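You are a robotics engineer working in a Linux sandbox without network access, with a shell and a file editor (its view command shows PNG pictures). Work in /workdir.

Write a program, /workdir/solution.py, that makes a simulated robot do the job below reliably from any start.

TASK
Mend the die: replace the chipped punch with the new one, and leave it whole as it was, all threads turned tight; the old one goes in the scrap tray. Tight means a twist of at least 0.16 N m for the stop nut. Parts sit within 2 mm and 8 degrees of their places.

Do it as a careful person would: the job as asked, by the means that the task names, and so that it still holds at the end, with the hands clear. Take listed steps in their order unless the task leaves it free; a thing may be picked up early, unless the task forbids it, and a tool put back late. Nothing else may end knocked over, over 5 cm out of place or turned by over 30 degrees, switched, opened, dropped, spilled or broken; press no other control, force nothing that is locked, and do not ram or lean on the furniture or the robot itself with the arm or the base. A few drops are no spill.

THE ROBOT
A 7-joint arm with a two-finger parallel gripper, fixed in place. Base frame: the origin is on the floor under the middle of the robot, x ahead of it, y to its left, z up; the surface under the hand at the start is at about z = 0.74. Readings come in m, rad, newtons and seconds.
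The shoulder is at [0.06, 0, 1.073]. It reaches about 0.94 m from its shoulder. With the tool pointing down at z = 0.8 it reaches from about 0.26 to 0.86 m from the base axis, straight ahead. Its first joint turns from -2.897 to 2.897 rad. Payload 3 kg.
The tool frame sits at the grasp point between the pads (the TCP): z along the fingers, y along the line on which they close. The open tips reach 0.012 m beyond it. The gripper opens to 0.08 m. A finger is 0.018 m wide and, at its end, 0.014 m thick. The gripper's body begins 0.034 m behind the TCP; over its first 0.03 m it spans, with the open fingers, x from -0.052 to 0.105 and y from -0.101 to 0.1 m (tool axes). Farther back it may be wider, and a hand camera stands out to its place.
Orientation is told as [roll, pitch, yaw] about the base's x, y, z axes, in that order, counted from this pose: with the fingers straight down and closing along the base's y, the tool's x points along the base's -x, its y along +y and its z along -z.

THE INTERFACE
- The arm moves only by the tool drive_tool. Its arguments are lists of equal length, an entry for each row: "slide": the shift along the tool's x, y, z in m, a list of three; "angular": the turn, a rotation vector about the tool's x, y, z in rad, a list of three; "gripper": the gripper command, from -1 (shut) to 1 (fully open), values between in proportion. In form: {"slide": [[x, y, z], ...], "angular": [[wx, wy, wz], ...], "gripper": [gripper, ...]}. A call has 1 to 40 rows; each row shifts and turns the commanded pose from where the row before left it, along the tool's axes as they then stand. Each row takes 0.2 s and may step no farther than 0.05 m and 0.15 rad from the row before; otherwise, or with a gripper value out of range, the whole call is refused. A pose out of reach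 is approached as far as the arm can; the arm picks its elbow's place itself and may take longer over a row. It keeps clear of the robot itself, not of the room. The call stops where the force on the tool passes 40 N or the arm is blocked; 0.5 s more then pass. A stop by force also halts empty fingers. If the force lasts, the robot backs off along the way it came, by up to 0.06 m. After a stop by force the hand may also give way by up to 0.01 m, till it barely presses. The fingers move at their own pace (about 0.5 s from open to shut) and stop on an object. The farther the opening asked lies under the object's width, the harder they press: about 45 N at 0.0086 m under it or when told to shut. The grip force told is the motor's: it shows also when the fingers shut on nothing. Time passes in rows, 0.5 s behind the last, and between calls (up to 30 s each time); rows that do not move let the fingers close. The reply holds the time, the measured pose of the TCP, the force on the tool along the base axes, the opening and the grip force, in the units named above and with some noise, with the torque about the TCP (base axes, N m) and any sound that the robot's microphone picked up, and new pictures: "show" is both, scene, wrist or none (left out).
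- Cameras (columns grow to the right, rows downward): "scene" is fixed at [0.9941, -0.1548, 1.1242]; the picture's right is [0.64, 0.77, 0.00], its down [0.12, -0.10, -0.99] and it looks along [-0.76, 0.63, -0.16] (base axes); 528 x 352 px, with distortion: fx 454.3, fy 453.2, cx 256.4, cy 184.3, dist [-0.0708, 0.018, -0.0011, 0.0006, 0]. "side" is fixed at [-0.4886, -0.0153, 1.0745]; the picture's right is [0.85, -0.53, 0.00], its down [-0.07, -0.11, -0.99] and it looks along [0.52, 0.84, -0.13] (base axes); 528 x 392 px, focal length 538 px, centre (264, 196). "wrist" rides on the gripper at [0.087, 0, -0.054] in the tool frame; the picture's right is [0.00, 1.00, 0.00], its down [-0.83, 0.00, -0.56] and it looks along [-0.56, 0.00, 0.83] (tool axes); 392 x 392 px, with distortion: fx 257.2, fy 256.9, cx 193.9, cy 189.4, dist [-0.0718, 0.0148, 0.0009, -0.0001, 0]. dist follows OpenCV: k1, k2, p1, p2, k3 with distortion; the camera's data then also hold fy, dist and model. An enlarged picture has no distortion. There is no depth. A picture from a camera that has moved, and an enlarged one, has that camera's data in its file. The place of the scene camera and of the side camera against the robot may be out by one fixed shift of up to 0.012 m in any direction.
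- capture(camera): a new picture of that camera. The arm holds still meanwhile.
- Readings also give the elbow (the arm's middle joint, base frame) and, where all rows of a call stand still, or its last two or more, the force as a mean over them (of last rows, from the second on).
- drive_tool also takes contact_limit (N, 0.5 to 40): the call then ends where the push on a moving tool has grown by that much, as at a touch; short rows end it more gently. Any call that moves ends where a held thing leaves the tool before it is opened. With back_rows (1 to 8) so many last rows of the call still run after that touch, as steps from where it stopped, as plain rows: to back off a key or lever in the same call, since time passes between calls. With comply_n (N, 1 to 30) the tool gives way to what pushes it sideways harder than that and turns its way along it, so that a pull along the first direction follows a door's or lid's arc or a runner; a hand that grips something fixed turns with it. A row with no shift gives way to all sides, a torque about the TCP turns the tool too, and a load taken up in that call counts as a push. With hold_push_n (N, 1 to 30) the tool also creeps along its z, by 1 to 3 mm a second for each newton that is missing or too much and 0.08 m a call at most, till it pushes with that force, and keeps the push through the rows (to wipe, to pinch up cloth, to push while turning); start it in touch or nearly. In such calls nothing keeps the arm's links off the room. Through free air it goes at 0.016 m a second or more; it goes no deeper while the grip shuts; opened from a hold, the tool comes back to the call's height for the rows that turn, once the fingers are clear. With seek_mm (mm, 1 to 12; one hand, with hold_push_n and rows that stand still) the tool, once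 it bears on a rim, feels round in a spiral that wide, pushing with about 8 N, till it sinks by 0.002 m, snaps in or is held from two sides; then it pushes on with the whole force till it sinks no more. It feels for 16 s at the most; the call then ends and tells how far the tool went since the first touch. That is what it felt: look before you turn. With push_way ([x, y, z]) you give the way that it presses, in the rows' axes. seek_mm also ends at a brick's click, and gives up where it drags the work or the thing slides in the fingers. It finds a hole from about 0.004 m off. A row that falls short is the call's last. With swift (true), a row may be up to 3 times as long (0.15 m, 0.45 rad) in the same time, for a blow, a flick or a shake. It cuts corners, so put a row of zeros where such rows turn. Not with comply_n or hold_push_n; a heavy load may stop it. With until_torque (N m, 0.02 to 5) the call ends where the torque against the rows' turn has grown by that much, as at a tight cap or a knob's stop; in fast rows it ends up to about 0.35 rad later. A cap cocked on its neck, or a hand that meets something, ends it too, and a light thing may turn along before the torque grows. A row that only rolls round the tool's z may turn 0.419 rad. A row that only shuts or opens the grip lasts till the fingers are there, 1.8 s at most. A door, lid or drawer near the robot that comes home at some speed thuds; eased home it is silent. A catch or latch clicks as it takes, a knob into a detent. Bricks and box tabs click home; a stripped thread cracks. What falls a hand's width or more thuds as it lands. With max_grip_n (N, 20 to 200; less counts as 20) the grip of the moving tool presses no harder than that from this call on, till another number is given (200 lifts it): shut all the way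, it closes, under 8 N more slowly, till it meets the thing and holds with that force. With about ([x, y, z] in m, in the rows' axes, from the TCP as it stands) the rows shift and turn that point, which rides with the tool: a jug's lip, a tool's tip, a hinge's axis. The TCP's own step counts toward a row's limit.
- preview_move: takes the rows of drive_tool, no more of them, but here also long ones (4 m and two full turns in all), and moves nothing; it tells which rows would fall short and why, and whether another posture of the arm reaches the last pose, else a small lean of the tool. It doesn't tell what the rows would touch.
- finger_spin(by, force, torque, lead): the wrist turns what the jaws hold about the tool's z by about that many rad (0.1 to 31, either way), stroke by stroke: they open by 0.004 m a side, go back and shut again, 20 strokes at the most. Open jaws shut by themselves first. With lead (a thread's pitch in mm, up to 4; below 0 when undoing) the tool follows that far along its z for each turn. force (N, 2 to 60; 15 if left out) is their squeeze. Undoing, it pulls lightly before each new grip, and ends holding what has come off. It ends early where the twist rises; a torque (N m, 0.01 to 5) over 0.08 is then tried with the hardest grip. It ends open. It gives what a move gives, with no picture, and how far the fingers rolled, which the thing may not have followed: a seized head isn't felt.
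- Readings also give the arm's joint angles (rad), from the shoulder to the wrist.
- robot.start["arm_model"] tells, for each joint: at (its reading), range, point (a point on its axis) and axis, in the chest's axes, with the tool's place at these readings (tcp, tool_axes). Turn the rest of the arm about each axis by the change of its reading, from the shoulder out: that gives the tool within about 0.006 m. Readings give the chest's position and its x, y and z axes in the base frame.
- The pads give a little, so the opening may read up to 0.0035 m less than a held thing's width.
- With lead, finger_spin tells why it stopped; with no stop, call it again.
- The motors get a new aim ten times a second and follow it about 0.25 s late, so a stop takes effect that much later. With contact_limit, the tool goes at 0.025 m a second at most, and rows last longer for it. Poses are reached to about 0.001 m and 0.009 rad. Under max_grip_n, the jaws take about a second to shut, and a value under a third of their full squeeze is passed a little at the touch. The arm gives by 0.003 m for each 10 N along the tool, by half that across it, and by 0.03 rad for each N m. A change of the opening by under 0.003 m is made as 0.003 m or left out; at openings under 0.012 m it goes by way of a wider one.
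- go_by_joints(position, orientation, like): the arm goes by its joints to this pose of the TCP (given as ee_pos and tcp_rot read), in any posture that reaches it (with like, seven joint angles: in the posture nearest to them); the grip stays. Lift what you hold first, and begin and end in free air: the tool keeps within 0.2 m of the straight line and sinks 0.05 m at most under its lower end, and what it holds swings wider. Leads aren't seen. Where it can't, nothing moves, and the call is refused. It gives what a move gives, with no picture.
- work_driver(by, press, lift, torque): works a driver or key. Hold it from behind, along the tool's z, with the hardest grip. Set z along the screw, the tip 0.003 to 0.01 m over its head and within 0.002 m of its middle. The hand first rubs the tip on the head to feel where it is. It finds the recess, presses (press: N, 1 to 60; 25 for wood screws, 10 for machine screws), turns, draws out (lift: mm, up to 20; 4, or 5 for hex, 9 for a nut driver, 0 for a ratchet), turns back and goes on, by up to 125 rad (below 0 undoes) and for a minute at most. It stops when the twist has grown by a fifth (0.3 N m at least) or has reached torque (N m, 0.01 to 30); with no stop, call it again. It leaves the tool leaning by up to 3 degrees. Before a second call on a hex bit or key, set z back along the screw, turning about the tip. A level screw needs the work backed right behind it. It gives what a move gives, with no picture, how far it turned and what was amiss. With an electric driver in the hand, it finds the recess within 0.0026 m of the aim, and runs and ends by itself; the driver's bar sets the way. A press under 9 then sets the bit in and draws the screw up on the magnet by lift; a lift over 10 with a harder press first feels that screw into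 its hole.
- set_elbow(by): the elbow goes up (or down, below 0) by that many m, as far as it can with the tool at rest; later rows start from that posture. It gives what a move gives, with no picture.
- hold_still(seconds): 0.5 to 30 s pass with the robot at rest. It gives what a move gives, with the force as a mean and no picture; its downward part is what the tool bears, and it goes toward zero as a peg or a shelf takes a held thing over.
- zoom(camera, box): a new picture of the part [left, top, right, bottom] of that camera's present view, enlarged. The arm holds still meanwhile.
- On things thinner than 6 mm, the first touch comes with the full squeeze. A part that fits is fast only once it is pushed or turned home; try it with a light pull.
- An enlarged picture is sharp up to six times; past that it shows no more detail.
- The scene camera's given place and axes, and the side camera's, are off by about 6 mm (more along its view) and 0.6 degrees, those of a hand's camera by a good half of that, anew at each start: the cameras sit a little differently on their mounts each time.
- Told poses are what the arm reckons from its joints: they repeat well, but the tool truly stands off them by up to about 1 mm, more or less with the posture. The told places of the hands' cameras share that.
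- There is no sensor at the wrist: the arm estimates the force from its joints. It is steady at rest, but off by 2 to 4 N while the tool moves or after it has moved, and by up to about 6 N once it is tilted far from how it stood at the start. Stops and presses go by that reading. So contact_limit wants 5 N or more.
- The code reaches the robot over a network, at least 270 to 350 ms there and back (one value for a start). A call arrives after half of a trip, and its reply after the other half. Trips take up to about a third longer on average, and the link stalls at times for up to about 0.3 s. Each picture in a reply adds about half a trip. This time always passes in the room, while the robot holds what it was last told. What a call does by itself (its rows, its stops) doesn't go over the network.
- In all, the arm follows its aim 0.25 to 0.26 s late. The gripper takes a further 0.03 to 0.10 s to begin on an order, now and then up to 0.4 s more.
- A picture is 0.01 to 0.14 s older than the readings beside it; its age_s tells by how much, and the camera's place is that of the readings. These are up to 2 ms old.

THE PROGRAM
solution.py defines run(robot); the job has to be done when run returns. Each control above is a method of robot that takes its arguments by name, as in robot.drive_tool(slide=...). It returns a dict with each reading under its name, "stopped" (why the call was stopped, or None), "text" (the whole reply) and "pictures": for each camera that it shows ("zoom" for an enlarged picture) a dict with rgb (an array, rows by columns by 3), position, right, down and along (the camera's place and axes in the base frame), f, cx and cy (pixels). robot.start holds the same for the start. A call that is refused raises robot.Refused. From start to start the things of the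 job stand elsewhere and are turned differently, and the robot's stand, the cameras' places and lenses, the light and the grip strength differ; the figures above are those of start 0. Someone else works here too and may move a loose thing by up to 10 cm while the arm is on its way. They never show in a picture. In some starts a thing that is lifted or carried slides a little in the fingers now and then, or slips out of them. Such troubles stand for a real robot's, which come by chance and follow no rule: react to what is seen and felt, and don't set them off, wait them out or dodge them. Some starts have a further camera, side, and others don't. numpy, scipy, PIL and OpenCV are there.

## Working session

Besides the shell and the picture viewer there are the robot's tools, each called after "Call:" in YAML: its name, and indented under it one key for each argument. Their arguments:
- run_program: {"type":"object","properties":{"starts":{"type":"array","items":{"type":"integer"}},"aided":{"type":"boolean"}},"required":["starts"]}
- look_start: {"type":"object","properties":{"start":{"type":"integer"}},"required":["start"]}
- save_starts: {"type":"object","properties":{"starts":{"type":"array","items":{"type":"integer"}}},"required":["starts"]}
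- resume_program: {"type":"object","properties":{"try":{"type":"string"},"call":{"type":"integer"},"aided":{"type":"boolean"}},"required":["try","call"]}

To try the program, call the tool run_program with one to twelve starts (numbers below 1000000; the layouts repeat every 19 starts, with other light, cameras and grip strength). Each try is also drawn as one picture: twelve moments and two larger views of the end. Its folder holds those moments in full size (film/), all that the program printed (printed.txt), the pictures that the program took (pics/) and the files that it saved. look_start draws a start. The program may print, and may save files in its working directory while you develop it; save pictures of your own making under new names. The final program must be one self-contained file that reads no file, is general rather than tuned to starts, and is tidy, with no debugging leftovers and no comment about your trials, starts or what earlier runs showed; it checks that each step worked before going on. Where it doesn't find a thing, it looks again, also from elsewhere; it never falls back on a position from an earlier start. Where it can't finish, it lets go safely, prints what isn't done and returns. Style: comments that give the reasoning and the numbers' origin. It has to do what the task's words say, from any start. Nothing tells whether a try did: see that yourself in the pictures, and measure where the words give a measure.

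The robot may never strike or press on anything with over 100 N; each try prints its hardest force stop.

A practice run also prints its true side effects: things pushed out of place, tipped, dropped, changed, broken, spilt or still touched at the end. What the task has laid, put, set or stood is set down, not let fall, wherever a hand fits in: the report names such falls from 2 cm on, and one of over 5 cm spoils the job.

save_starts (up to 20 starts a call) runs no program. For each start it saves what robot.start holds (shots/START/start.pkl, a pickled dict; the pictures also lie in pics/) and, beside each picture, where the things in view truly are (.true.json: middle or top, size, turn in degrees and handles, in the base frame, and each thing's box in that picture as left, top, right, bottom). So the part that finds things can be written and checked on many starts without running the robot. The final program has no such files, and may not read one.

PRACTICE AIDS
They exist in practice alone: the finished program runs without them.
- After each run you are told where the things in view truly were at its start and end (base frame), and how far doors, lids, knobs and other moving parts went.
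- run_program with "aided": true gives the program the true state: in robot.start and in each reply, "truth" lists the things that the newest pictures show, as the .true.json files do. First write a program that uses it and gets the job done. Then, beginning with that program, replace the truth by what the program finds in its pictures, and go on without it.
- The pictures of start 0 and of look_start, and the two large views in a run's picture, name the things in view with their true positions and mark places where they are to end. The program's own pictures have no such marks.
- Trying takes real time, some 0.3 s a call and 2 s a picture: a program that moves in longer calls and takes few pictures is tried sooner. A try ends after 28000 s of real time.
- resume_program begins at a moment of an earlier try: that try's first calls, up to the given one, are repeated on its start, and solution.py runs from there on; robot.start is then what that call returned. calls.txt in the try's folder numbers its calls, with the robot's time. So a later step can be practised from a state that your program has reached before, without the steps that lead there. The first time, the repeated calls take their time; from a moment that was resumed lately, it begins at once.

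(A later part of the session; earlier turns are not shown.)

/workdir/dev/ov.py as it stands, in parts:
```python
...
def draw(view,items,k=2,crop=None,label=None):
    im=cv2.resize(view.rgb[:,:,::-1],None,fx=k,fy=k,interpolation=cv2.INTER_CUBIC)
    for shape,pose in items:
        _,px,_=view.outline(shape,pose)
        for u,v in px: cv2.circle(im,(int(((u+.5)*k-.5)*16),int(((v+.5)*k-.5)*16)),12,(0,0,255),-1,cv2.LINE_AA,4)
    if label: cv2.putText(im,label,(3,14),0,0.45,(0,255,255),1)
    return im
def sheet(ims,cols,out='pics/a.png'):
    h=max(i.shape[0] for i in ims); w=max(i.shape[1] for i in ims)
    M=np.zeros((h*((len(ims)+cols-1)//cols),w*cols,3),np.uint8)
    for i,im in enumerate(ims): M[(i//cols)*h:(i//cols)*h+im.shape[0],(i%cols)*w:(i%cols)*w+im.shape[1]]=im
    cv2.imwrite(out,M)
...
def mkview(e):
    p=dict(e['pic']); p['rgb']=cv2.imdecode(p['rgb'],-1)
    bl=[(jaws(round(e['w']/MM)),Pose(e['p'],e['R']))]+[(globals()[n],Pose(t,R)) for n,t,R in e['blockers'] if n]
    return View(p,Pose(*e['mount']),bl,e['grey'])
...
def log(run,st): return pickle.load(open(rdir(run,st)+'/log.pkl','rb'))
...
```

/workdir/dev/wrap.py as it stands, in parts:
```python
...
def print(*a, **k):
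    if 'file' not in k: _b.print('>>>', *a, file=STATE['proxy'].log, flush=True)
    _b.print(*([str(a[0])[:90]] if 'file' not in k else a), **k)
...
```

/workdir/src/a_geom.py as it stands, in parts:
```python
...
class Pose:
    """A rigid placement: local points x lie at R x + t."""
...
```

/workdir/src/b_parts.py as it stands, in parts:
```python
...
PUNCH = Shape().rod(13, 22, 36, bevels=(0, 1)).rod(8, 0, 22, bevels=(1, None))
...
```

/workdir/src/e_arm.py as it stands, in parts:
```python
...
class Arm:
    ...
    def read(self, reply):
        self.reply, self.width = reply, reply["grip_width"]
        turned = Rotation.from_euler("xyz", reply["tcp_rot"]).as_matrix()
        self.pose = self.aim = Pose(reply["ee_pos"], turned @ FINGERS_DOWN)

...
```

```bash
cd /workdir && sed -n 1260,1620p solution.py
```

```text
# ---------------------------------------------------------------- the job

PITCH = 1.25  # mm a turn: 8.7 mm of thread in the seven turns that a nut takes
THREAD_START = 7.2 * MM  # how far above its seat a loose nut rests on its stud
TIGHT = 0.16  # N m, as the task asks
FIRM = 40  # N of grip for carrying: nearly all there is, but it closes gently on the part


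class Job:
    def __init__(self, robot):
        self.robot = robot
        self.arm = Arm(robot)
        self.eye = Eye(robot, self.arm)
        self.bench = Bench(robot, self.arm, self.eye)
        self.planner = Planner(self.bench)

    def steps(self):
        """Name, method and arguments of each step. The die is built up as its card shows."""
        bench = self.bench
        steps = [("find the die, the tray and the new punch", self.survey, ())]
        above = (*bench.nuts, bench.plate, bench.pad)
        steps += [(f"take off the {part.name}", self.park, (part,)) for part in above]
        steps += [("put the chipped punch in the scrap tray", self.scrap, (bench.old,))]
        steps += [(f"fit the {part.name}", self.seat, (part,)) for part in (bench.new, bench.pad, bench.plate)]
        steps += [(f"screw the {nut.name} tight", self.screw_on, (nut,)) for nut in bench.nuts]
        return steps + [("check the tray", self.inspect_tray, ()), ("check the die", self.inspect_die, ())]

    def survey(self):
        bench = self.bench
        if bench.die is None:
            bench.find_die()
        bench.search(bench.new, bench.die([0, 0.03, 0]))
        if bench.tray is None:
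            bench.find_tray(bench.die([0, 0.03, 0]))

    def park(self, part):
        self.bring(part, lambda: self.planner.free_spots(part))

    def scrap(self, part):
        self.bring(part, lambda: self.planner.in_tray(part))

    def seat(self, part, above=0.0):
        self.bring(part, lambda: [(0, self.bench.seat(part).shifted(above * UP))], exact=True)

    # ---- moving a part

    def bring(self, part, goals, exact=False):
        """Move the part to one of the goals. If no one grip serves both ends, as for a part that
        lies on its side, it goes by way of a free spot and is gripped anew."""
        arm, bench = self.arm, self.bench
        ways = [goals, *self.planner.stopovers(part)]
        last_seen, tries = arm.pose.t, 0
        for attempt in range(12):
            try:
                if not arm.held:
                    if part.pose is None:
                        bench.search(part, last_seen, below=True)
                    if part is bench.old and bench.scrapped(part):
                        return
                    if part is bench.plate and exact and attempt:
                        self.check_pad()
                    self.take(part, ways, exact)
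                    tries = 0
                # A grip that has failed twice, or that is askew for a seat, is given up.
                tries += 1
                if self.put(part, ways, exact, tries > 2):
                    return
            except Trouble as trouble:
                print(f"{part.name}: {trouble}")
                last_seen = arm.pose.t
                if isinstance(trouble, OutOfReach):
                    self.planner.bumps.append(trouble.pose)
                elif arm.reply["stopped"] and "left the tool" not in arm.reply["stopped"]:
                    self.planner.bumps.append(arm.pose)
                self.withdraw()
        raise Unfinished(f"the {part.name} would not go to its place")

    def check_pad(self):
        """The pad lies loose on the punch, so a mishap with the plate may have knocked it off."""
        bench, seat = self.bench, self.bench.seat(self.bench.pad)
        if not bench.plate.near(bench.seat(bench.plate), 0.04, np.inf):  # else the plate covers it
            bench.search(bench.pad, seat.t + HOVER * UP, below=True)
            if not bench.pad.near(seat, 2.5 * MM, 0.1):
                self.seat(bench.pad)

    def take(self, part, ways, exact):
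        """Pick the part up, with a grip that serves the first of the ways that it can."""
        arm, bench = self.arm, self.bench
        seated = part.near(bench.seat(part), 12 * MM, 0.1)
        tool, expected = self.planner.pick(part, ways, len(ways) if seated else int(exact)), part.pose
        if tool is None:
            part.pose = None  # a new look may show that it lies otherwise
            raise Trouble("there is no room to grip it")
        arm.rise(TRAVEL)
        arm.opening = part.span(tool.inverse() * expected) + PLAY
        arm.travel(tool.shifted(HOVER * part.way_out(tool)))
        bench.see(part, 0.015, may_be_hidden=True)  # by the die, if it lies at its foot
        if not part.near(expected, 4 * MM, 0.15):
            raise Trouble("it has shifted")
        if arm.creep(part.pose * expected.inverse() * tool, 4 * MM, 10):
            raise Trouble("the fingers touched something on the way down")
        if seated and part in bench.nuts:
            self.unscrew(part)
        else:
            arm.grip(0, FIRM)
        arm.held, arm.hold, part.pose = part, arm.pose.inverse() * part.pose, None
        self.see_hold()
        arm.rise(arm.aim.t[2] + 0.03, 5 * MM)  # slowly while it may still be in a bore or on posts
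        arm.rise(TRAVEL)

    def holding(self):
        """The pads give by up to 3.5 mm; any other opening means that the grip is not on the part."""
        arm = self.arm
        return arm.held and arm.held.width - 4.5 * MM < arm.width < arm.held.span(arm.hold) + 2.5 * MM

    def see_hold(self):
        """Measure how the part sits in the fingers, as it may have slid."""
        arm, part = self.arm, self.arm.held
        if not self.holding():
            raise Trouble("it is not in the fingers")
        pose = arm.pose * arm.hold
        view = self.eye.look(pose(part.middle), 1.1 * part.radius + 0.01, self.bench.things())
        pose, score = fit([view], part.shape, [pose], (0, 0, 8 * MM), (MM, MM, 3 * MM, 0.05, 0.05, 0.05))
        if score > FOUND:
            arm.hold = arm.pose.inverse() * pose

    def put(self, part, ways, exact, give_up):
        """Set the held part down. Returns whether it is seen at its goal."""
        arm, bench = self.arm, self.bench
        self.see_hold()
        askew = exact and (Pose(R=FINGERS_DOWN) * arm.hold).tilt > 0.12
        for way in ways[1:] if give_up or askew else ways:
            plan = self.planner.place(part, way(), arm.hold)
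            if plan:
                break
        else:
            raise Unfinished(f"there is no room to set the {part.name} down")
        tool, goal = plan
        exact &= way is ways[0]
        arm.travel(tool, down=False)
        if not exact:
            self.check_spot(part, goal)
        arm.go(tool.shifted(0.03 * UP), 0.02)  # the deepest seat is 24 mm
        self.see_hold()
        if exact:
            goal = bench.sight_die() * goal
        tool = goal * arm.hold.inverse()
        arm.go(tool.shifted(0.028 * UP))
        touched = arm.creep(tool.shifted(-0.008 * UP))  # the touch ends it, so nothing is let fall
        if exact and arm.pose.t[2] - tool.t[2] > 2 * MM:
            self.feel_in(tool)
        short = arm.pose.t[2] - tool.t[2]
        if not touched or short > (2 * MM if exact else 6 * MM):
            raise Trouble(f"it stopped {short / MM:+.1f} mm off the height of its place")
        self.release()
        arm.go(arm.aim.shifted(HOVER * part.way_out(tool)), 0.01)
        part.pose = goal
        bench.see(part, 0.008)
        return way is ways[0] and (not exact or part.near(goal, 2 * MM, 0.1))

    def check_spot(self, part, goal):
        """Things may have been moved since they were last seen: look before going down."""
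        bench, tray = self.bench, self.bench.tray
        if norm(goal.t - tray.t) < 0.06:
            view = self.eye.look(tray.t, 0.1, [(FRAME, bench.die), *bench.load()])
            pose, score = fit([view], TRAY, [tray], (0.008, 0.008, 0), (0.01, 0.01, 0, 0, 0, 0.05))
            if score < FOUND or norm(pose.t - tray.t) > 0.008:
                bench.find_tray(tray.t)
                raise Trouble("the tray has been moved")
            return
        view, hidden = bench.survey()
        spots = [spot for colour in (None, VIVID) for spot in bench.sightings(view, hidden, colour, 0.02)]
        if spots and part.shape.distance(goal.inverse()(spots)).min() < 0.035:
            self.planner.shunned.append(goal.t)
            raise Trouble("the spot for it is not bare")

    def feel_in(self, tool):
        """The part bears on the rim of its seat: feel round for the way in."""
        self.arm.drive([self.arm.aim] * 3, hold_push_n=10, seek_mm=4)

    def release(self):
        arm, part = self.arm, self.arm.held
        part.pose, arm.held = arm.pose * arm.hold, None
        arm.grip(part.span(arm.hold) + PLAY)

    def withdraw(self):
        """Back straight up from whatever went wrong."""
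        arm = self.arm
        if arm.held and not self.holding():
            part, arm.held = arm.held, None
            arm.grip(part.span(arm.hold) + PLAY)
        arm.rise(min(arm.aim.t[2] + 0.03, TRAVEL), 5 * MM)
        arm.rise(TRAVEL)

    # ---- threads

    def onto_nut(self, nut):
        """Measure how high the nut stands on its stud and bring the open fingers around it."""
        arm = self.arm
        view = self.eye.look(nut.pose(nut.middle), 0.028, self.bench.things(but=nut))
        pose, score = fit([view], NUT, [nut.pose], (0, 0, 8 * MM), (0.3 * MM, 0.3 * MM, 3 * MM, 0, 0, 0))
        nut.pose = pose if score > FOUND else None
        if nut.pose is None:
            raise Trouble("it is not seen on its stud")
        arm.go(Pose(pose([0, 0, nut.grip + nut.depth]), pointing_down(arm.aim.heading)))

    def spin(self, nut, way, torque):
        """One run of strokes, the longest there is; way is 1 to screw on and -1 to undo. The light
        grip lets the nut find its own way on the thread. Returns why it stopped."""
        arm = self.arm
        arm.read(self.robot.finger_spin(by=31 * way, force=15, torque=torque, lead=PITCH * way))
        arm.opening = nut.width + PLAY
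        return arm.reply["stopped"]

    def twist(self, angle, rate=0.04):
        """Turn the hand about its axis; clockwise from above is positive."""
        self.arm.go(self.arm.aim * Pose(R=turn_z(angle)), turn_step=rate)

    def unscrew(self, nut):
        """Ends with the nut off its thread and in the fingers."""
        arm = self.arm
        arm.grip(0)  # only the hardest grip breaks a tight nut loose
        self.twist(-0.8)
        for _ in range(8):
            level = nut.pose.t[2]
            self.spin(nut, -1, 1.0)
            if arm.width < nut.width + 2.5 * MM:  # the strokes end shut only on what has come off
                arm.grip(0, FIRM)
                break
            self.onto_nut(nut)
            # They can also miss the thread's end: then the nut turns, but rises no more.
            if nut.pose.t[2] < level + PITCH * MM and self.lifts_off():
                break
        else:
            raise Unfinished(f"the {nut.name} does not come off")
        nut.pose = Pose(arm.pose([0, 0, nut.grip + nut.depth]), nut.pose.R)

    def lifts_off(self):
        """Try the nut between the fingers with a light pull; the arm gives by 3 mm under it."""
        arm = self.arm
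        arm.grip(0, FIRM)
        start = arm.aim
        caught = arm.creep(start.shifted(8 * MM * UP), MM, 10)
        if caught:
            arm.go(start)
        return not caught

    def screw_on(self, nut):
        """A nut that will not run down is taken off and started anew."""
        for _ in range(3):
            self.seat(nut, THREAD_START)
            try:
                self.run_down(nut)
                return
            except Trouble as trouble:
                print(f"{nut.name}: {trouble}")
            finally:
                self.arm.grip(nut.width + PLAY)
                self.withdraw()
        raise Unfinished(f"the {nut.name} is not tight")

    def run_down(self, nut):
        arm, seat = self.arm, self.bench.seat(nut)
        if arm.creep(Pose(nut.pose([0, 0, nut.grip + nut.depth]), pointing_down(arm.aim.heading)), 4 * MM, 10):
            raise Trouble("the fingers touched something on the way down")
        for _ in range(6):
            stop = self.spin(nut, 1, 0.25)
            self.onto_nut(nut)
            # The spinning stops short of tight, so the last turn is made with the hardest grip.
            # The torque reading is rough; a low one only means that the nut is turned once more.
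            if stop and nut.pose.t[2] < seat.t[2] + 2 * MM:
                held = self.tighten(nut)
                if held >= TIGHT + 0.02:
                    print(f"The {nut.name} is tight: it holds {held:.2f} N m.")
                    return
        raise Trouble("it does not run down to its stop")

    def tighten(self, nut):
        """Turn the nut with the hardest grip till the pads slip, and return the twist that it
        held. The wrist's own friction is read with open fingers and taken off."""
        arm = self.arm

        def torque():
            """The mean over half a radian, since the reading ripples as the joint turns."""
            readings = []
            for _ in range(12):
                self.twist(0.04)
                readings.append(arm.reply["torque"][2])
            return np.mean(readings)

        centre = nut.pose([0, 0, nut.grip + nut.depth])
        arm.go(Pose(centre, pointing_down(azimuth(centre) + 2.6)))  # wound back for the 2.6 rad to come
        self.twist(0.1)
        free = torque()
        arm.grip(0)
        self.twist(1.5)
        loaded = torque()
        arm.grip(nut.width + PLAY)
        return loaded - free

    # ---- the end

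    def inspect_tray(self):
        """The tray may have been moved since; if the punch is not in it, it is put there again."""
        bench = self.bench
        bench.find_tray(bench.tray.t)
        with suppress(Trouble):
            if bench.old.pose and bench.view_from(bench.old.pose.t, 0.3, [(0, 0.3), (3.1, 0), (3.1, -0.35)]):
                bench.see(bench.old, 0.015)
        self.scrap(bench.old)

    def inspect_die(self):
        """The plate lies level under both nuts only if punch and pad are home beneath it."""
        bench = self.bench
        bench.view_from(bench.die([0, 0, 0.1]), 0.2, [(0, 0.6), (3.1, 0)])
        shift = bench.sight_die()
        for part in (bench.plate, *bench.nuts):
            part.pose = bench.seat(part)
            bench.see(part, 0.004)
            if not part.near(shift * bench.seat(part), 2 * MM, np.radians(8)):
                raise Unfinished(f"the {part.name} is out of place")

    def carry_out(self, step, arguments):
        """Do one step; after a mishap that it has not dealt with itself, begin it anew."""
        for _ in range(3):
            try:
                return step(*arguments)
            except Trouble as trouble:
                reason = trouble
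                self.withdraw()
        raise Unfinished(reason)

    def stand_clear(self):
        """Set down what is still in the fingers, on a free spot or else right below, and lift the
        hand well above the die."""
        arm = self.arm
        self.withdraw()
        if arm.held:
            with suppress(Trouble, Unfinished):
                self.park(arm.held)
        if arm.held:
            arm.creep(Pose(at_height(arm.aim.t, TABLE), arm.aim.R))
            self.release()
        arm.rise(TRAVEL + 0.06)


def run(robot):
    job = Job(robot)
    steps = job.steps()
    mishaps = (Trouble, Unfinished, robot.Refused)
    try:
        while steps:
            job.carry_out(*steps[0][1:])
            steps.pop(0)
        print("The die is mended.")
    except mishaps as reason:
        print(f"Stopped: {reason}. Not done: {'; '.join(step[0] for step in steps)}.")
    with suppress(*mishaps):
        job.stand_clear()
```

```bash
cd /workdir && cat dev/ov.py; grep -n '>>>' runs/038_start18/trace.txt | tail -60; ls runs/038_start18
```

```text
import pickle,glob,sys,os,time
for f in sorted(glob.glob('src/*.py')): exec(open(f).read())
np.set_printoptions(precision=4,suppress=True,linewidth=160)
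def draw(view,items,k=2,crop=None,label=None):
    im=cv2.resize(view.rgb[:,:,::-1],None,fx=k,fy=k,interpolation=cv2.INTER_CUBIC)
    for shape,pose in items:
        _,px,_=view.outline(shape,pose)
        for u,v in px: cv2.circle(im,(int(((u+.5)*k-.5)*16),int(((v+.5)*k-.5)*16)),12,(0,0,255),-1,cv2.LINE_AA,4)
    if label: cv2.putText(im,label,(3,14),0,0.45,(0,255,255),1)
    return im
def sheet(ims,cols,out='pics/a.png'):
    h=max(i.shape[0] for i in ims); w=max(i.shape[1] for i in ims)
    M=np.zeros((h*((len(ims)+cols-1)//cols),w*cols,3),np.uint8)
    for i,im in enumerate(ims): M[(i//cols)*h:(i//cols)*h+im.shape[0],(i%cols)*w:(i%cols)*w+im.shape[1]]=im
    cv2.imwrite(out,M)
def load(run): return pickle.load(open(sorted(glob.glob(f'runs/{run}*'))[-1]+'/log.pkl','rb'))
def mkview(e):
    p=dict(e['pic']); p['rgb']=cv2.imdecode(p['rgb'],-1)
    bl=[(jaws(round(e['w']/MM)),Pose(e['p'],e['R']))]+[(globals()[n],Pose(t,R)) for n,t,R in e['blockers'] if n]
    return View(p,Pose(*e['mount']),bl,e['grey'])
def rdir(run,st): return f'runs/{run}_start{st}'
def log(run,st): return pickle.load(open(rdir(run,st)+'/log.pkl','rb'))
def state(run,st): return {k:Pose(*v) for k,v in pickle.load(open(rdir(run,st)+'/state.pkl','rb')).items()}
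def snaps(run,st): return pickle.load(open(rdir(run,st)+'/snaps.pkl','rb'))
def bench_of(sn):
    class A: held=None
    b=Bench(None,A(),None); P=lambda v: v and Pose(*v)
    b.die,b.tray,b.stand=P(sn['die']),P(sn['tray']),P(sn['stand'])
    if sn['card']: b.card=(Shape().block(np.array(sn['card'][0][0])/MM,np.array(sn['card'][0][1])/MM),P(sn['card'][1]))
    for p,v in zip(b.parts,sn['parts']): p.pose=P(v)
    return b
55:>>>   found [-26.  90.  19.] tilt 0
257:>>>   found [   0. -227.   19.] tilt 90
320:>>>   found [ 140. -107.   14.] tilt 114
321:>>> OVERTURNED
362:>>>   found [ 140. -108.   13.] tilt 115
389:>>> shank plate: it is not where it should be
437:>>>   found [ 145. -169.   17.] tilt 0
535:>>> new punch: DROP travel [ -4.  13. 185.]
596:>>>   found [-119.   59.   11.] tilt 77
629:>>> new punch: it is not where it should be
656:>>>   found [   3. -171.   11.] tilt 80
662:>>> new punch: it has shifted
670:>>> new punch: it is not where it should be
707:>>>   found [  -3. -105.   14.] tilt 0
713:>>> new punch: it is not where it should be
730:>>>   found [   1. -117.   14.] tilt 0
736:>>> new punch: it has shifted
746:>>> new punch: it is not in the fingers
784:>>>   found [  -3. -100.   20.] tilt 0
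790:>>> new punch: it is not where it should be
807:>>>   found [   4. -118.   17.] tilt 0
813:>>> new punch: it is not where it should be
830:>>>   found [   5. -118.   13.] tilt 0
836:>>> new punch: it has shifted
846:>>> new punch: it is not in the fingers
850:>>> Stopped: the new punch would not go to its place. Not done: fit the new punch; fit the backing pad; no unseat; fit the shank plate; screw the left nut tight; screw the right nut tight; check the tray; check the die.
calls.txt
film
film.png
log.pkl
pics
printed.txt
snaps.pkl
solution.py
state.pkl
trace.txt
```

```bash
cd /workdir && sed -n 596,735p runs/038_start18/trace.txt | grep -v preview | cut -c1-190; python - <<'E'
exec(open('dev/ov.py').read())
L=log('038',18)
print(len(L), L[-1].keys())
E
```

```text
>>>   found [-119.   59.   11.] tilt 77
430 drive_tool take/travel/_dropping/go {} t 1565.8 [0.7186, 0.4405, 0.9242] [0.01, -0.059, 1.555] F [-0.7, -2.8, 0.5] M [0.27, -0.09, -0.06] w 0.0377 0.1 None {}
431 drive_tool take/travel/_dropping/go {} t 1568.1 [0.7182, 0.4411, 0.8073] [0.004, -0.056, 1.548] F [-0.8, -1.3, -0.4] M [0.1, -0.15, -0.14] w 0.0377 0.0 None {}
432 zoom carry_out/seat/take/see 
   fit see PUNCH 0.71 at [0.7176 0.413  0.7477] moved [-0.2  0.2 -0.1] tilt 76.2 turn [-0.5 -0.3 -0.1]
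433 drive_tool carry_out/seat/take/creep {'contact_limit': 10} t 1572.5 [0.7184, 0.4409, 0.7634] [0.007, -0.067, 1.548] F [-0.4, -0.5, 0.2] M [0.05, 0.04, 0.01] w 0.0377 0.0 None {}
434 drive_tool carry_out/seat/take/grip {'max_grip_n': 40} t 1574.0 [0.7184, 0.4409, 0.7635] [0.007, -0.067, 1.548] F [-0.2, -0.5, 0.3] M [0.05, 0.03, 0.01] w 0.0247 40.5 None {}
435 zoom carry_out/seat/take/see_hold 
   fit see_hold PUNCH 0.83 at [0.7176 0.4129 0.7475] moved [-0.1 -0.1 -0.2] tilt 76.8 turn [ 0.6 -0.1  0. ]
436 drive_tool take/rise/_dropping/go {} t 1577.0 [0.7184, 0.4411, 0.7931] [0.007, -0.067, 1.548] F [-1.4, -1.0, -0.7] M [0.12, -0.19, 0.07] w 0.0247 39.8 None {}
437 drive_tool take/rise/_dropping/go {} t 1579.2 [0.7183, 0.441, 0.9252] [0.007, -0.067, 1.548] F [-1.6, -0.3, -1.2] M [-0.05, -0.23, -0.04] w 0.0247 39.8 None {}
438 zoom carry_out/seat/put/see_hold 
   fit see_hold PUNCH 0.74 at [0.7175 0.4133 0.9084] moved [ 0.   0.3 -0.8] tilt 76.7 turn [-0.1 -0.   0. ]
440 drive_tool put/travel/_dropping/go {} t 1585.3 [0.4997, 0.3095, 0.9242] [-0.002, -0.058, 0.003] F [-0.7, -1.0, -0.8] M [0.07, -0.03, -0.16] w 0.0247 40.2 None {}
441 zoom seat/put/check_spot/survey 
   fit spot_block STAND 0.92 at [0.76   0.1208 0.7408] moved [-1.3  5.1  0. ] tilt 0.0 turn [ 0.   0.  90.3]
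442 drive_tool seat/put/_dropping/go {} t 1590.5 [0.4997, 0.3103, 0.7948] [0.005, -0.061, 0.005] F [-1.7, -1.1, -0.8] M [0.05, -0.21, 0.09] w 0.0247 39.8 None {}
443 zoom carry_out/seat/put/see_hold 
   fit see_hold PUNCH 0.79 at [0.4718 0.3101 0.7784] moved [-0.1 -0.2  0.3] tilt 76.8 turn [-0.2  0.2 -0. ]
444 drive_tool seat/put/_dropping/go {} t 1592.3 [0.4994, 0.3104, 0.7921] [0.005, -0.061, 0.005] F [-1.8, -1.6, 0.1] M [0.21, -0.16, -0.02] w 0.0247 39.7 None {}
445 drive_tool carry_out/seat/put/creep {'contact_limit': 6} t 1596.6 [0.4995, 0.311, 0.7646] [0.005, -0.059, 0.005] F [-0.8, -0.6, 0.8] M [0.12, -0.06, 0.09] w 0.0247 39.9 stopped in row 17
446 drive_tool seat/put/release/grip {'max_grip_n': 200} t 1598.0 [0.4996, 0.3111, 0.7647] [-0.002, -0.056, 0.005] F [-0.8, -0.5, 0.7] M [0.09, -0.13, 0.03] w 0.0377 0.1 None {}
447 drive_tool seat/put/_dropping/go {} t 1600.1 [0.4999, 0.3107, 0.8102] [0.002, -0.049, 0.005] F [-2.5, -2.2, -0.6] M [0.26, -0.28, 0.04] w 0.0377 0.1 None {}
448 zoom carry_out/seat/put/see 
   fit see PUNCH 0.67 at [0.4717 0.3084 0.7482] moved [ 0.3 -1.6 -0.4] tilt 76.0 turn [-1.2 -4.2 -0.7]
449 drive_tool take/rise/_dropping/go {} t 1603.4 [0.5002, 0.311, 0.9257] [0.002, -0.051, 0.005] F [-1.5, -0.7, 0.0] M [0.01, -0.17, -0.08] w 0.0377 0.2 None {}
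451 drive_tool take/travel/_dropping/go {} t 1606.3 [0.5048, 0.3059, 0.9246] [0.003, 0.702, -0.072] F [-1.6, -0.6, -0.3] M [-0.06, -0.07, -0.14] w 0.0377 0.0 None {}
452 drive_tool take/travel/_dropping/go {} t 1608.5 [0.505, 0.306, 0.8065] [0.004, 0.7, -0.071] F [-2.2, -0.1, -0.3] M [-0.17, -0.1, -0.13] w 0.0377 0.1 None {}
453 zoom carry_out/seat/take/see 
   fit see PUNCH 0.43 at [0.4762 0.3123 0.7479] moved [ 4.5  3.8 -0.3] tilt 75.5 turn [-0.5 -1.4 -0.3]
>>> new punch: it is not where it should be
454 drive_tool withdraw/rise/_dropping/go {} t 1612.0 [0.5047, 0.3056, 0.8363] [0.004, 0.7, -0.071] F [-1.0, -0.2, -1.1] M [-0.11, 0.05, 0.0] w 0.0377 0.0 None {}
455 drive_tool withdraw/rise/_dropping/go {} t 1613.8 [0.5044, 0.3052, 0.9252] [0.004, 0.7, -0.071] F [-1.2, 0.0, -2.6] M [-0.12, 0.1, 0.03] w 0.0377 0.2 None {}
458 drive_tool view_from/travel/_dropping/go {} t 1617.7 [0.495, 0.3002, 0.9256] [0.0, 0.194, 0.603] F [-1.7, 0.2, -0.5] M [0.01, -0.21, -0.06] w 0.0799 0.0 None {}
459 drive_tool view_from/travel/_dropping/go {} t 1619.5 [0.4957, 0.3006, 0.8844] [0.0, 0.194, 0.602] F [-0.8, 1.4, -0.2] M [-0.21, -0.18, 0.02] w 0.0799 0.0 None {}
460 zoom _told/search/examine/any_pose 
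   fit any_pose PUNCH 0.35 at [0.5262 0.3019 0.7403] moved [21.2 -4.1 -0.4] tilt 2.8 turn [-2.8  0.4 -0. ]
   fit any_pose PUNCH 0.34 at [0.4938 0.307  0.7766] moved [-11.2   1.   -0. ] tilt 177.8 turn [ 2.1 -0.4 -0. ]
   fit any_pose PUNCH 0.64 at [0.4717 0.3088 0.7483] moved [-51.4   2.7  -0.2] tilt 76.3 turn [-153.3    1.2   -5.4]
   fit any_pose PUNCH 0.48 at [0.4719 0.3092 0.7453] moved [-42.4   3.2   1.9] tilt 56.1 turn [-79.   -0.2 -11.9]
462 drive_tool view_from/rise/_dropping/go {} t 1651.7 [0.4956, 0.3006, 0.9253] [0.0, 0.194, 0.602] F [-0.3, -1.0, -1.0] M [0.01, -0.06, -0.02] w 0.0799 0.0 None {}
464 drive_tool view_from/travel/_dropping/go {} t 1655.6 [0.4948, 0.2986, 0.9261] [0.003, 0.195, 2.226] F [-1.2, -1.1, -1.0] M [0.07, -0.13, 0.08] w 0.0799 0.1 None {}
465 drive_tool view_from/travel/_dropping/go {} t 1657.3 [0.4947, 0.2979, 0.8846] [0.003, 0.195, 2.224] F [-1.7, -0.7, 2.0] M [0.13, -0.21, 0.01] w 0.0799 0.0 None {}
466 zoom _told/search/examine/any_pose 
   fit any_pose PUNCH 0.46 at [0.5022 0.3024 0.7403] moved [13.1 -5.2 -0.4] tilt 5.5 turn [-1.7  5.2  0. ]
   fit any_pose PUNCH 0.40 at [0.5004 0.3049 0.7757] moved [11.3 -2.6 -0.9] tilt 173.5 turn [-5.4 -3.6  0. ]
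   fit any_pose PUNCH 0.56 at [0.4711 0.308  0.7487] moved [-36.2   0.3   0.2] tilt 80.1 turn [-157.2    0.9   -4. ]
   fit any_pose PUNCH 0.47 at [0.5114 0.3098 0.7433] moved [13.   2.2 -0.1] tilt 24.0 turn [ 2.  21.7 55. ]
468 drive_tool view_from/rise/_dropping/go {} t 1689.6 [0.4946, 0.298, 0.9248] [0.003, 0.195, 2.224] F [-2.0, -1.3, 1.7] M [0.14, -0.2, 0.04] w 0.0799 0.1 None {}
470 drive_tool view_from/travel/_dropping/go {} t 1693.9 [0.4377, 0.2838, 1.0271] [0.003, 0.602, -2.536] F [-0.9, -0.6, -0.3] M [0.14, -0.07, -0.25] w 0.0799 0.1 None {}
471 zoom search/examine/surveys/survey 
>>>   found [   3. -171.   11.] tilt 80
473 drive_tool take/travel/_dropping/go {} t 1702.4 [0.5057, 0.3058, 0.9255] [0.016, 0.77, -0.043] F [-1.6, -0.3, -1.6] M [-0.12, 0.08, -0.02] w 0.0382 0.0 None {}
474 drive_tool take/travel/_dropping/go {} t 1704.8 [0.5055, 0.3063, 0.8038] [0.016, 0.77, -0.04] F [-0.1, -0.6, 0.1] M [0.02, 0.06, -0.18] w 0.0382 0.1 None {}
475 zoom carry_out/seat/take/see 
   fit see PUNCH 0.49 at [0.4805 0.3113 0.7498] moved [9.5 3.3 1.1] tilt 77.8 turn [ 2.3 -0.2  0. ]
>>> new punch: it has shifted
476 drive_tool withdraw/rise/_dropping/go {} t 1708.3 [0.5056, 0.3059, 0.8344] [0.014, 0.768, -0.033] F [0.0, 1.1, -2.3] M [-0.18, 0.21, 0.0] w 0.0382 0.1 None {}
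477 drive_tool withdraw/rise/_dropping/go {} t 1710.2 [0.5051, 0.3062, 0.9251] [0.016, 0.768, -0.033] F [-1.1, -0.2, -2.2] M [0.0, 0.12, -0.15] w 0.0382 0.1 None {}
479 drive_tool take/travel/_dropping/go {} t 1712.1 [0.5143, 0.3096, 0.9254] [0.01, 0.729, -0.035] F [-2.9, -0.6, -1.3] M [-0.07, 0.0, -0.09] w 0.0382 0.1 None {}
480 drive_tool take/travel/_dropping/go {} t 1714.3 [0.514, 0.3098, 0.8068] [0.012, 0.729, -0.035] F [-1.5, -1.1, 0.1] M [0.05, -0.04, 0.01] w 0.0382 0.0 None {}
481 zoom carry_out/seat/take/see 
   fit see PUNCH 0.45 at [0.4872 0.3107 0.7495] moved [ 6.6 -0.7 -0.3] tilt 79.9 turn [-2.1 -0.3  0. ]
>>> new punch: it is not where it should be
482 drive_tool withdraw/rise/_dropping/go {} t 1718.0 [0.514, 0.3093, 0.8374] [0.012, 0.729, -0.035] F [-1.7, -1.2, -1.2] M [-0.03, 0.07, -0.08] w 0.0382 0.1 None {}
483 drive_tool withdraw/rise/_dropping/go {} t 1719.8 [0.5136, 0.3091, 0.925] [0.012, 0.728, -0.035] F [-0.5, 0.2, -1.9] M [-0.08, 0.14, 0.04] w 0.0382 0.0 None {}
486 drive_tool view_from/travel/_dropping/go {} t 1723.6 [0.5045, 0.3048, 0.9255] [-0.002, 0.196, 0.596] F [-1.8, -0.3, -1.4] M [-0.08, -0.12, 0.06] w 0.0799 0.0 None {}
487 drive_tool view_from/travel/_dropping/go {} t 1725.2 [0.5042, 0.3042, 0.8851] [-0.002, 0.196, 0.596] F [0.6, -0.6, 0.4] M [0.04, -0.02, -0.08] w 0.0799 0.0 None {}
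488 zoom _told/search/examine/any_pose 
   fit any_pose PUNCH 0.68 at [0.5371 0.3068 0.7377] moved [23.1 -3.  -3.1] tilt 2.4 turn [-1.2  2.1 -0. ]
   fit any_pose PUNCH 0.38 at [0.5354 0.3093 0.7778] moved [21.4 -0.5  1.1] tilt 176.4 turn [ 2.7  2.4 -0. ]
   fit any_pose PUNCH 0.41 at [0.5087 0.3098 0.7497] moved [-23.4  -0.1   1.2] tilt 72.4 turn [-149.5    1.3   -5.2]
   fit any_pose PUNCH 0.78 at [0.5472 0.3114 0.7438] moved [23.9  1.5  0.4] tilt 25.9 turn [ 2.9 12.6 27.3]
490 drive_tool view_from/rise/_dropping/go {} t 1757.5 [0.5041, 0.3037, 0.9249] [-0.002, 0.195, 0.594] F [-1.5, -1.8, -1.7] M [0.08, -0.13, -0.05] w 0.0799 0.1 None {}
492 drive_tool view_from/travel/_dropping/go {} t 1761.5 [0.5459, 0.2977, 0.9249] [0.007, 0.195, 2.175] F [-1.0, 0.3, -0.5] M [-0.02, -0.15, -0.09] w 0.0799 0.0 None {}
493 drive_tool view_from/travel/_dropping/go {} t 1763.1 [0.546, 0.2977, 0.8845] [0.002, 0.197, 2.169] F [-1.0, -2.0, -0.1] M [0.17, -0.03, 0.07] w 0.0799 0.1 None {}
494 zoom _told/search/examine/any_pose 
   fit any_pose PUNCH 0.71 at [0.5529 0.3043 0.7365] moved [12.5 -3.1 -4.2] tilt 3.0 turn [0.7 2.9 0. ]
   fit any_pose PUNCH 0.43 at [0.55   0.3045 0.7767] moved [ 9.6 -2.9 -0. ] tilt 174.0 turn [-1.2 -5.9 -0. ]
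   fit any_pose PUNCH 0.41 at [0.5357 0.3287 0.7486] moved [-22.8  21.3   0.1] tilt 77.6 turn [-137.9   -0.4  -77.5]
   fit any_pose PUNCH 0.76 at [0.5502 0.3106 0.7426] moved [ 0.5  3.2 -0.8] tilt 20.1 turn [-36.3   1.9 -62.8]
496 drive_tool view_from/rise/_dropping/go {} t 1795.4 [0.5458, 0.2973, 0.9251] [0.002, 0.197, 2.171] F [-1.3, -0.8, -0.7] M [-0.07, -0.29, -0.09] w 0.0799 0.1 None {}
498 drive_tool view_from/travel/_dropping/go {} t 1799.2 [0.5626, 0.3084, 0.9249] [0.004, 0.201, -2.63] F [-0.5, -1.7, -0.5] M [0.1, -0.06, -0.07] w 0.0799 0.0 None {}
499 drive_tool view_from/travel/_dropping/go {} t 1800.8 [0.5624, 0.3076, 0.8846] [0.0, 0.197, -2.632] F [-1.3, -1.9, 0.6] M [0.17, -0.07, -0.07] w 0.0799 0.1 None {}
500 zoom _told/search/examine/any_pose 
   fit any_pose PUNCH 0.75 at [0.5543 0.3132 0.7365] moved [ 1.6  9.8 -4.2] tilt 3.7 turn [-3.2  1.8 -0. ]
   fit any_pose PUNCH 0.43 at [0.5579 0.3079 0.7768] moved [5.2 4.5 0. ] tilt 179.0 turn [-0.9  0.5 -0. ]
   fit any_pose PUNCH 0.44 at [0.5288 0.2956 0.7483] moved [-42.   -7.8  -0.2] tilt 74.8 turn [-146.8    0.3   43. ]
502 drive_tool view_from/rise/_dropping/go {} t 1814.0 [0.5632, 0.3074, 0.9253] [-0.003, 0.195, -2.634] F [-1.3, -2.4, -1.2] M [0.29, -0.3, -0.06] w 0.0799 0.1 None {}
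504 drive_tool view_from/travel/_dropping/go {} t 1816.9 [0.5188, 0.2918, 1.0263] [0.002, 0.602, -2.616] F [-0.7, -0.5, 0.3] M [0.05, -0.11, -0.06] w 0.0799 0.1 None {}
505 zoom search/examine/surveys/survey 
   fit spot_block STAND 0.93 at [0.7609 0.1195 0.7408] moved [-1.1 -9.7  0. ] tilt 0.0 turn [ 0.   0.  90.4]
>>>   found [  -3. -105.   14.] tilt 0
507 drive_tool take/travel/_dropping/go {} t 1827.5 [0.5542, 0.3129, 0.9251] [0.003, 0.0, 0.0] F [-1.8, -4.1, -0.6] M [0.48, -0.29, -0.03] w 0.0379 0.1 None {}
508 drive_tool take/travel/_dropping/go {} t 1829.8 [0.5539, 0.3131, 0.8189] [0.003, 0.0, 0.002] F [-0.5, -2.2, 0.0] M [0.2, -0.07, -0.05] w 0.0379 0.0 None {}
509 zoom carry_out/seat/take/see 
   fit see PUNCH 0.42 at [0.5446 0.3098 0.7368] moved [-9.7 -3.4  0.2] tilt 0.6 turn [ 0.3 -0.6 -0. ]
>>> new punch: it is not where it should be
510 drive_tool withdraw/rise/_dropping/go {} t 1833.2 [0.5539, 0.3125, 0.8485] [0.003, 0.0, 0.002] F [-0.6, -1.4, -1.3] M [0.11, -0.15, -0.14] w 0.0379 0.1 None {}
511 drive_tool withdraw/rise/_dropping/go {} t 1835.1 [0.5541, 0.3129, 0.9254] [0.003, 0.0, 0.002] F [-1.3, -0.8, -1.2] M [0.05, -0.07, -0.03] w 0.0379 0.1 None {}
514 drive_tool view_from/travel/_dropping/go {} t 1838.1 [0.5443, 0.3085, 0.925] [-0.003, 0.201, 0.567] F [-0.8, -2.4, 0.6] M [0.15, -0.02, -0.11] w 0.0797 0.0 None {}
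515 drive_tool view_from/travel/_dropping/go {} t 1839.7 [0.5441, 0.308, 0.8978] [-0.004, 0.199, 0.566] F [-1.1, -0.6, 1.8] M [-0.03, -0.1, -0.09] w 0.0797 0.2 None {}
516 zoom _told/search/examine/any_pose 
   fit any_pose PUNCH 0.80 at [0.5429 0.3094 0.7366] moved [-11.   -3.7 -17. ] tilt 4.8 turn [1.  4.7 0. ]
   fit any_pose PUNCH 0.51 at [0.5467 0.3079 0.7847] moved [-7.2 -5.2 -4.9] tilt 177.7 turn [-2.2 -0.8 -0. ]
   fit any_pose PUNCH 0.47 at [0.5708 0.3157 0.7502] moved [ -1.2   2.5 -11.1] tilt 73.3 turn [-4.  15.6  3.8]
518 drive_tool view_from/rise/_dropping/go {} t 1853.3 [0.544, 0.3077, 0.9257] [-0.004, 0.199, 0.566] F [-1.6, -1.6, 0.2] M [0.22, -0.2, -0.14] w 0.0797 0.0 None {}
520 drive_tool view_from/travel/_dropping/go {} t 1860.2 [0.5082, 0.2876, 1.0273] [0.0, 0.602, -2.609] F [-0.9, -3.4, -1.3] M [0.43, -0.11, -0.07] w 0.0797 0.1 None {}
521 zoom search/examine/surveys/survey 
   fit spot_block STAND 0.94 at [0.7608 0.1195 0.7408] moved [ -1.3 -11.2   0. ] tilt 0.0 turn [ 0.   0.  90.4]
>>>   found [   1. -117.   14.] tilt 0
523 drive_tool take/travel/_dropping/go {} t 1870.5 [0.5426, 0.3082, 0.9251] [0.0, -0.002, 0.002] F [-2.2, -2.8, -0.1] M [0.28, -0.26, -0.05] w 0.0379 0.1 None {}
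524 drive_tool take/travel/_dropping/go {} t 1872.7 [0.5422, 0.3096, 0.8187] [0.0, -0.002, 0.004] F [-1.8, -1.7, 0.3] M [0.09, -0.21, -0.04] w 0.0379 0.0 None {}
525 zoom carry_out/seat/take/see 
   fit see PUNCH 0.56 at [0.5361 0.3098 0.7331] moved [-6.8  0.4 -3.5] tilt 0.3 turn [ 0.2 -0.1  0. ]
138 dict_keys(['n', 'tag', 'pic', 'p', 'R', 'w', 'mount', 'grey', 'point', 'radius', 'truth', 'blockers', 'fits'])
```

```bash
cd /workdir && cat dev/wrap.py; cat dev/seq.py; cat dev/tr.py
```

```text
# ======== development wrapper
import pickle as _pickle, sys as _sys, traceback as _tb
np.set_printoptions(precision=4, suppress=True, linewidth=200)
STATE = {}
class _Proxy:
    def __init__(s, r): s._r = r; s.start = r.start; s.Refused = r.Refused; s.truths = list(r.start.get('truth') or []); s.last = None; s.n = 0; s.log = open('trace.txt', 'w')
    def __getattr__(s, k):
        f = getattr(s._r, k)
        def call(**kw):
            r = f(**kw); s.n += 1
            if r.get('truth'): s.truths += r['truth']; s.last = r['truth']
            who = [fr.name for fr in _tb.extract_stack()[:-1] if fr.name not in ('<module>', 'run', '_run', 'g', '_logged', 'look', 'drive', 'bring')][-4:]
            if 'ee_pos' in r:
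                print(s.n, k, '/'.join(who), {a: b for a, b in kw.items() if a not in ('slide', 'angular', 'gripper')}, 't', r['clock'], r['ee_pos'], r['tcp_rot'], 'F', r['ft_force'], 'M', r['torque'], 'w', r['grip_width'], r['finger_force'], r['stopped'],
                      {a: b for a, b in r.items() if a not in ('clock','ee_pos','tcp_rot','ft_force','torque','grip_width','finger_force','stopped','text','truth','pictures','elbow','joint angles','chest position','chest axes','mean force',"joints allow a turn about the tool's z of",'stops so far')}, file=s.log, flush=True)
            else: print(s.n, k, '/'.join(who), r.get('would fall short', ''), file=s.log, flush=True)
            if k == 'zoom': s.picture = r['pictures']['zoom']
            return r
        return call
_LOG = []
_look = Eye.look
def _logged(self, point=None, radius=0.0, blockers=()):
    v = _look(self, point, radius, blockers)
    names = {id(b): a for a, b in globals().items() if isinstance(b, Shape)}
    pic = dict(self.robot.picture); pic['rgb'] = cv2.imencode('.png', np.ascontiguousarray(pic['rgb']))[1]
    _LOG.append(dict(n=self.robot.n, tag=_sys._getframe(1).f_code.co_name, pic=pic, p=self.arm.pose.t, R=self.arm.pose.R, w=self.arm.width, mount=(self.mount.t, self.mount.R), grey=v.grey,
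                     point=point, radius=radius, truth=self.robot.last, blockers=[(names.get(id(s)), q.t, q.R) for s, q in blockers], fits=[]))
    v.entry = _LOG[-1]
    return v
Eye.look = _logged
_fit = fit
def fit(views, shape, guesses, reach, slack):
    pose, score = _fit(views, shape, guesses, reach, slack)
    names = {id(b): a for a, b in globals().items() if isinstance(b, Shape)}
    for v in views:
        if hasattr(v, 'entry'): v.entry['fits'].append((names.get(id(shape)), pose.t, pose.R, score, guesses[0].t, guesses[0].R))
    if hasattr(views[0], 'entry'):
        d = guesses[0].inverse() * pose
        print('   fit', _sys._getframe(1).f_code.co_name, names.get(id(shape)), f'{score:.2f}', 'at', pose.t, 'moved', np.round((pose.t - guesses[0].t) * 1000, 1), 'tilt', round(np.degrees(pose.tilt), 1), 'turn', np.round(np.degrees(turn_vector(d.R)), 1), file=STATE['proxy'].log, flush=True)
    return pose, score
_init = Job.__init__
def _keep(self, robot): _init(self, robot); STATE['job'] = self; STATE['proxy'] = robot
Job.__init__ = _keep
import builtins as _b
def print(*a, **k):
    if 'file' not in k: _b.print('>>>', *a, file=STATE['proxy'].log, flush=True)
    _b.print(*([str(a[0])[:90]] if 'file' not in k else a), **k)
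_SNAPS = []
def _snap(job, name):
    b, a = job.bench, job.arm
    P = lambda p: p and (p.t.tolist(), p.R.tolist())
    _SNAPS.append(dict(name=name, n=job.robot.n, die=P(b.die), tray=P(b.tray), stand=P(b.stand), card=b.card and ([x.tolist() for x in b.card[0].boxes[0]], P(b.card[1])),
                       parts=[P(p.pose) for p in b.parts], mount=P(job.eye.mount), grey=None if job.eye.grey is None else job.eye.grey.tolist(), opening=a.opening, told=P(job.eye.told),
                       held=b.parts.index(a.held) if a.held else None, hold=P(a.hold)))
    print('--- step', name, file=STATE['proxy'].log, flush=True)
_steps = Job.steps
def _stepped(self):
    def wrapf(name, f):
        def g(*a): _snap(self, name); return f(*a)
        return g
    return [(name, wrapf(name, f), a) for name, f, a in _steps(self)]
Job.steps = _stepped
_run = run
def run(robot):
    try: _run(_Proxy(robot))
    finally:
        _pickle.dump(_LOG, open('log.pkl', 'wb'))
        b = STATE['job'].bench
        _pickle.dump({k: (v.t, v.R) for k, v in dict(die=b.die, card=b.card and b.card[1], tray=b.tray, stand=b.stand).items() if v}, open('state.pkl', 'wb'))
        _pickle.dump(_SNAPS, open('snaps.pkl', 'wb'))
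import sys,glob,cv2,numpy as np
d,a,b=sys.argv[1],int(sys.argv[2]),int(sys.argv[3]); ims=[]
for p in sorted(glob.glob(d+'/pics/*zoom.png'),key=lambda p:int(p.split('/')[-1].split('_')[0])):
    n=int(p.split('/')[-1].split('_')[0])
    if a<=n<=b:
        im=cv2.resize(cv2.imread(p),(260,260),interpolation=cv2.INTER_AREA); cv2.putText(im,str(n),(3,16),0,0.55,(0,255,255),1); ims.append(im)
while len(ims)%6: ims.append(ims[0]*0)
cv2.imwrite(sys.argv[4],np.vstack([np.hstack(ims[i:i+6]) for i in range(0,len(ims),6)])); print(len(ims))
import sys,re
run,st=sys.argv[1:3]; pat=sys.argv[3]; A=int(sys.argv[4]); B=int(sys.argv[5])
L=open(f'runs/{run}_start{st}/trace.txt').read().split('\n')
def short(l):
    l=re.sub(r"\{\}|None|drive_tool |zoom |; the commanded pose is now the measured one",'',l)
    l=re.sub(r" M \[[^\]]*\]",'',l) if len(sys.argv)<7 else l
    l=l.replace('the force on the tool changed by as much as was asked','TOUCH').replace(', ',',')
    return re.sub(r' +',' ',l)[:230]
last=-1
for i,l in enumerate(L):
    if re.search(pat,l):
        for k in range(max(i-A,last+1),min(i+B+1,len(L))):
            if 'preview_move' not in L[k] and not re.match(r'\d+ zoom',L[k]): print(short(L[k]))
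            last=k
        print('..')
```

```bash
cd /workdir && python - <<'E'
exec(open('dev/ov.py').read())
L=log('038',18)
ims=[]
for e in L:
    if e['n'] in (448,453,460,475,481,488,494,500,505,509,516,525):
        v=mkview(e)
        fits=[f for f in e['fits'] if f[0]=='PUNCH']
        items=[]
        lab=str(e['n'])
        if fits:
            f=max(fits,key=lambda f:f[3]); items=[(PUNCH,Pose(f[1],f[2]))]; lab+=' %.2f'%f[3]
        im=draw(v,items,k=1,label=lab); ims.append(cv2.resize(im,(392,392)))
sheet(ims,4)
E
```

```text
(no output)
```

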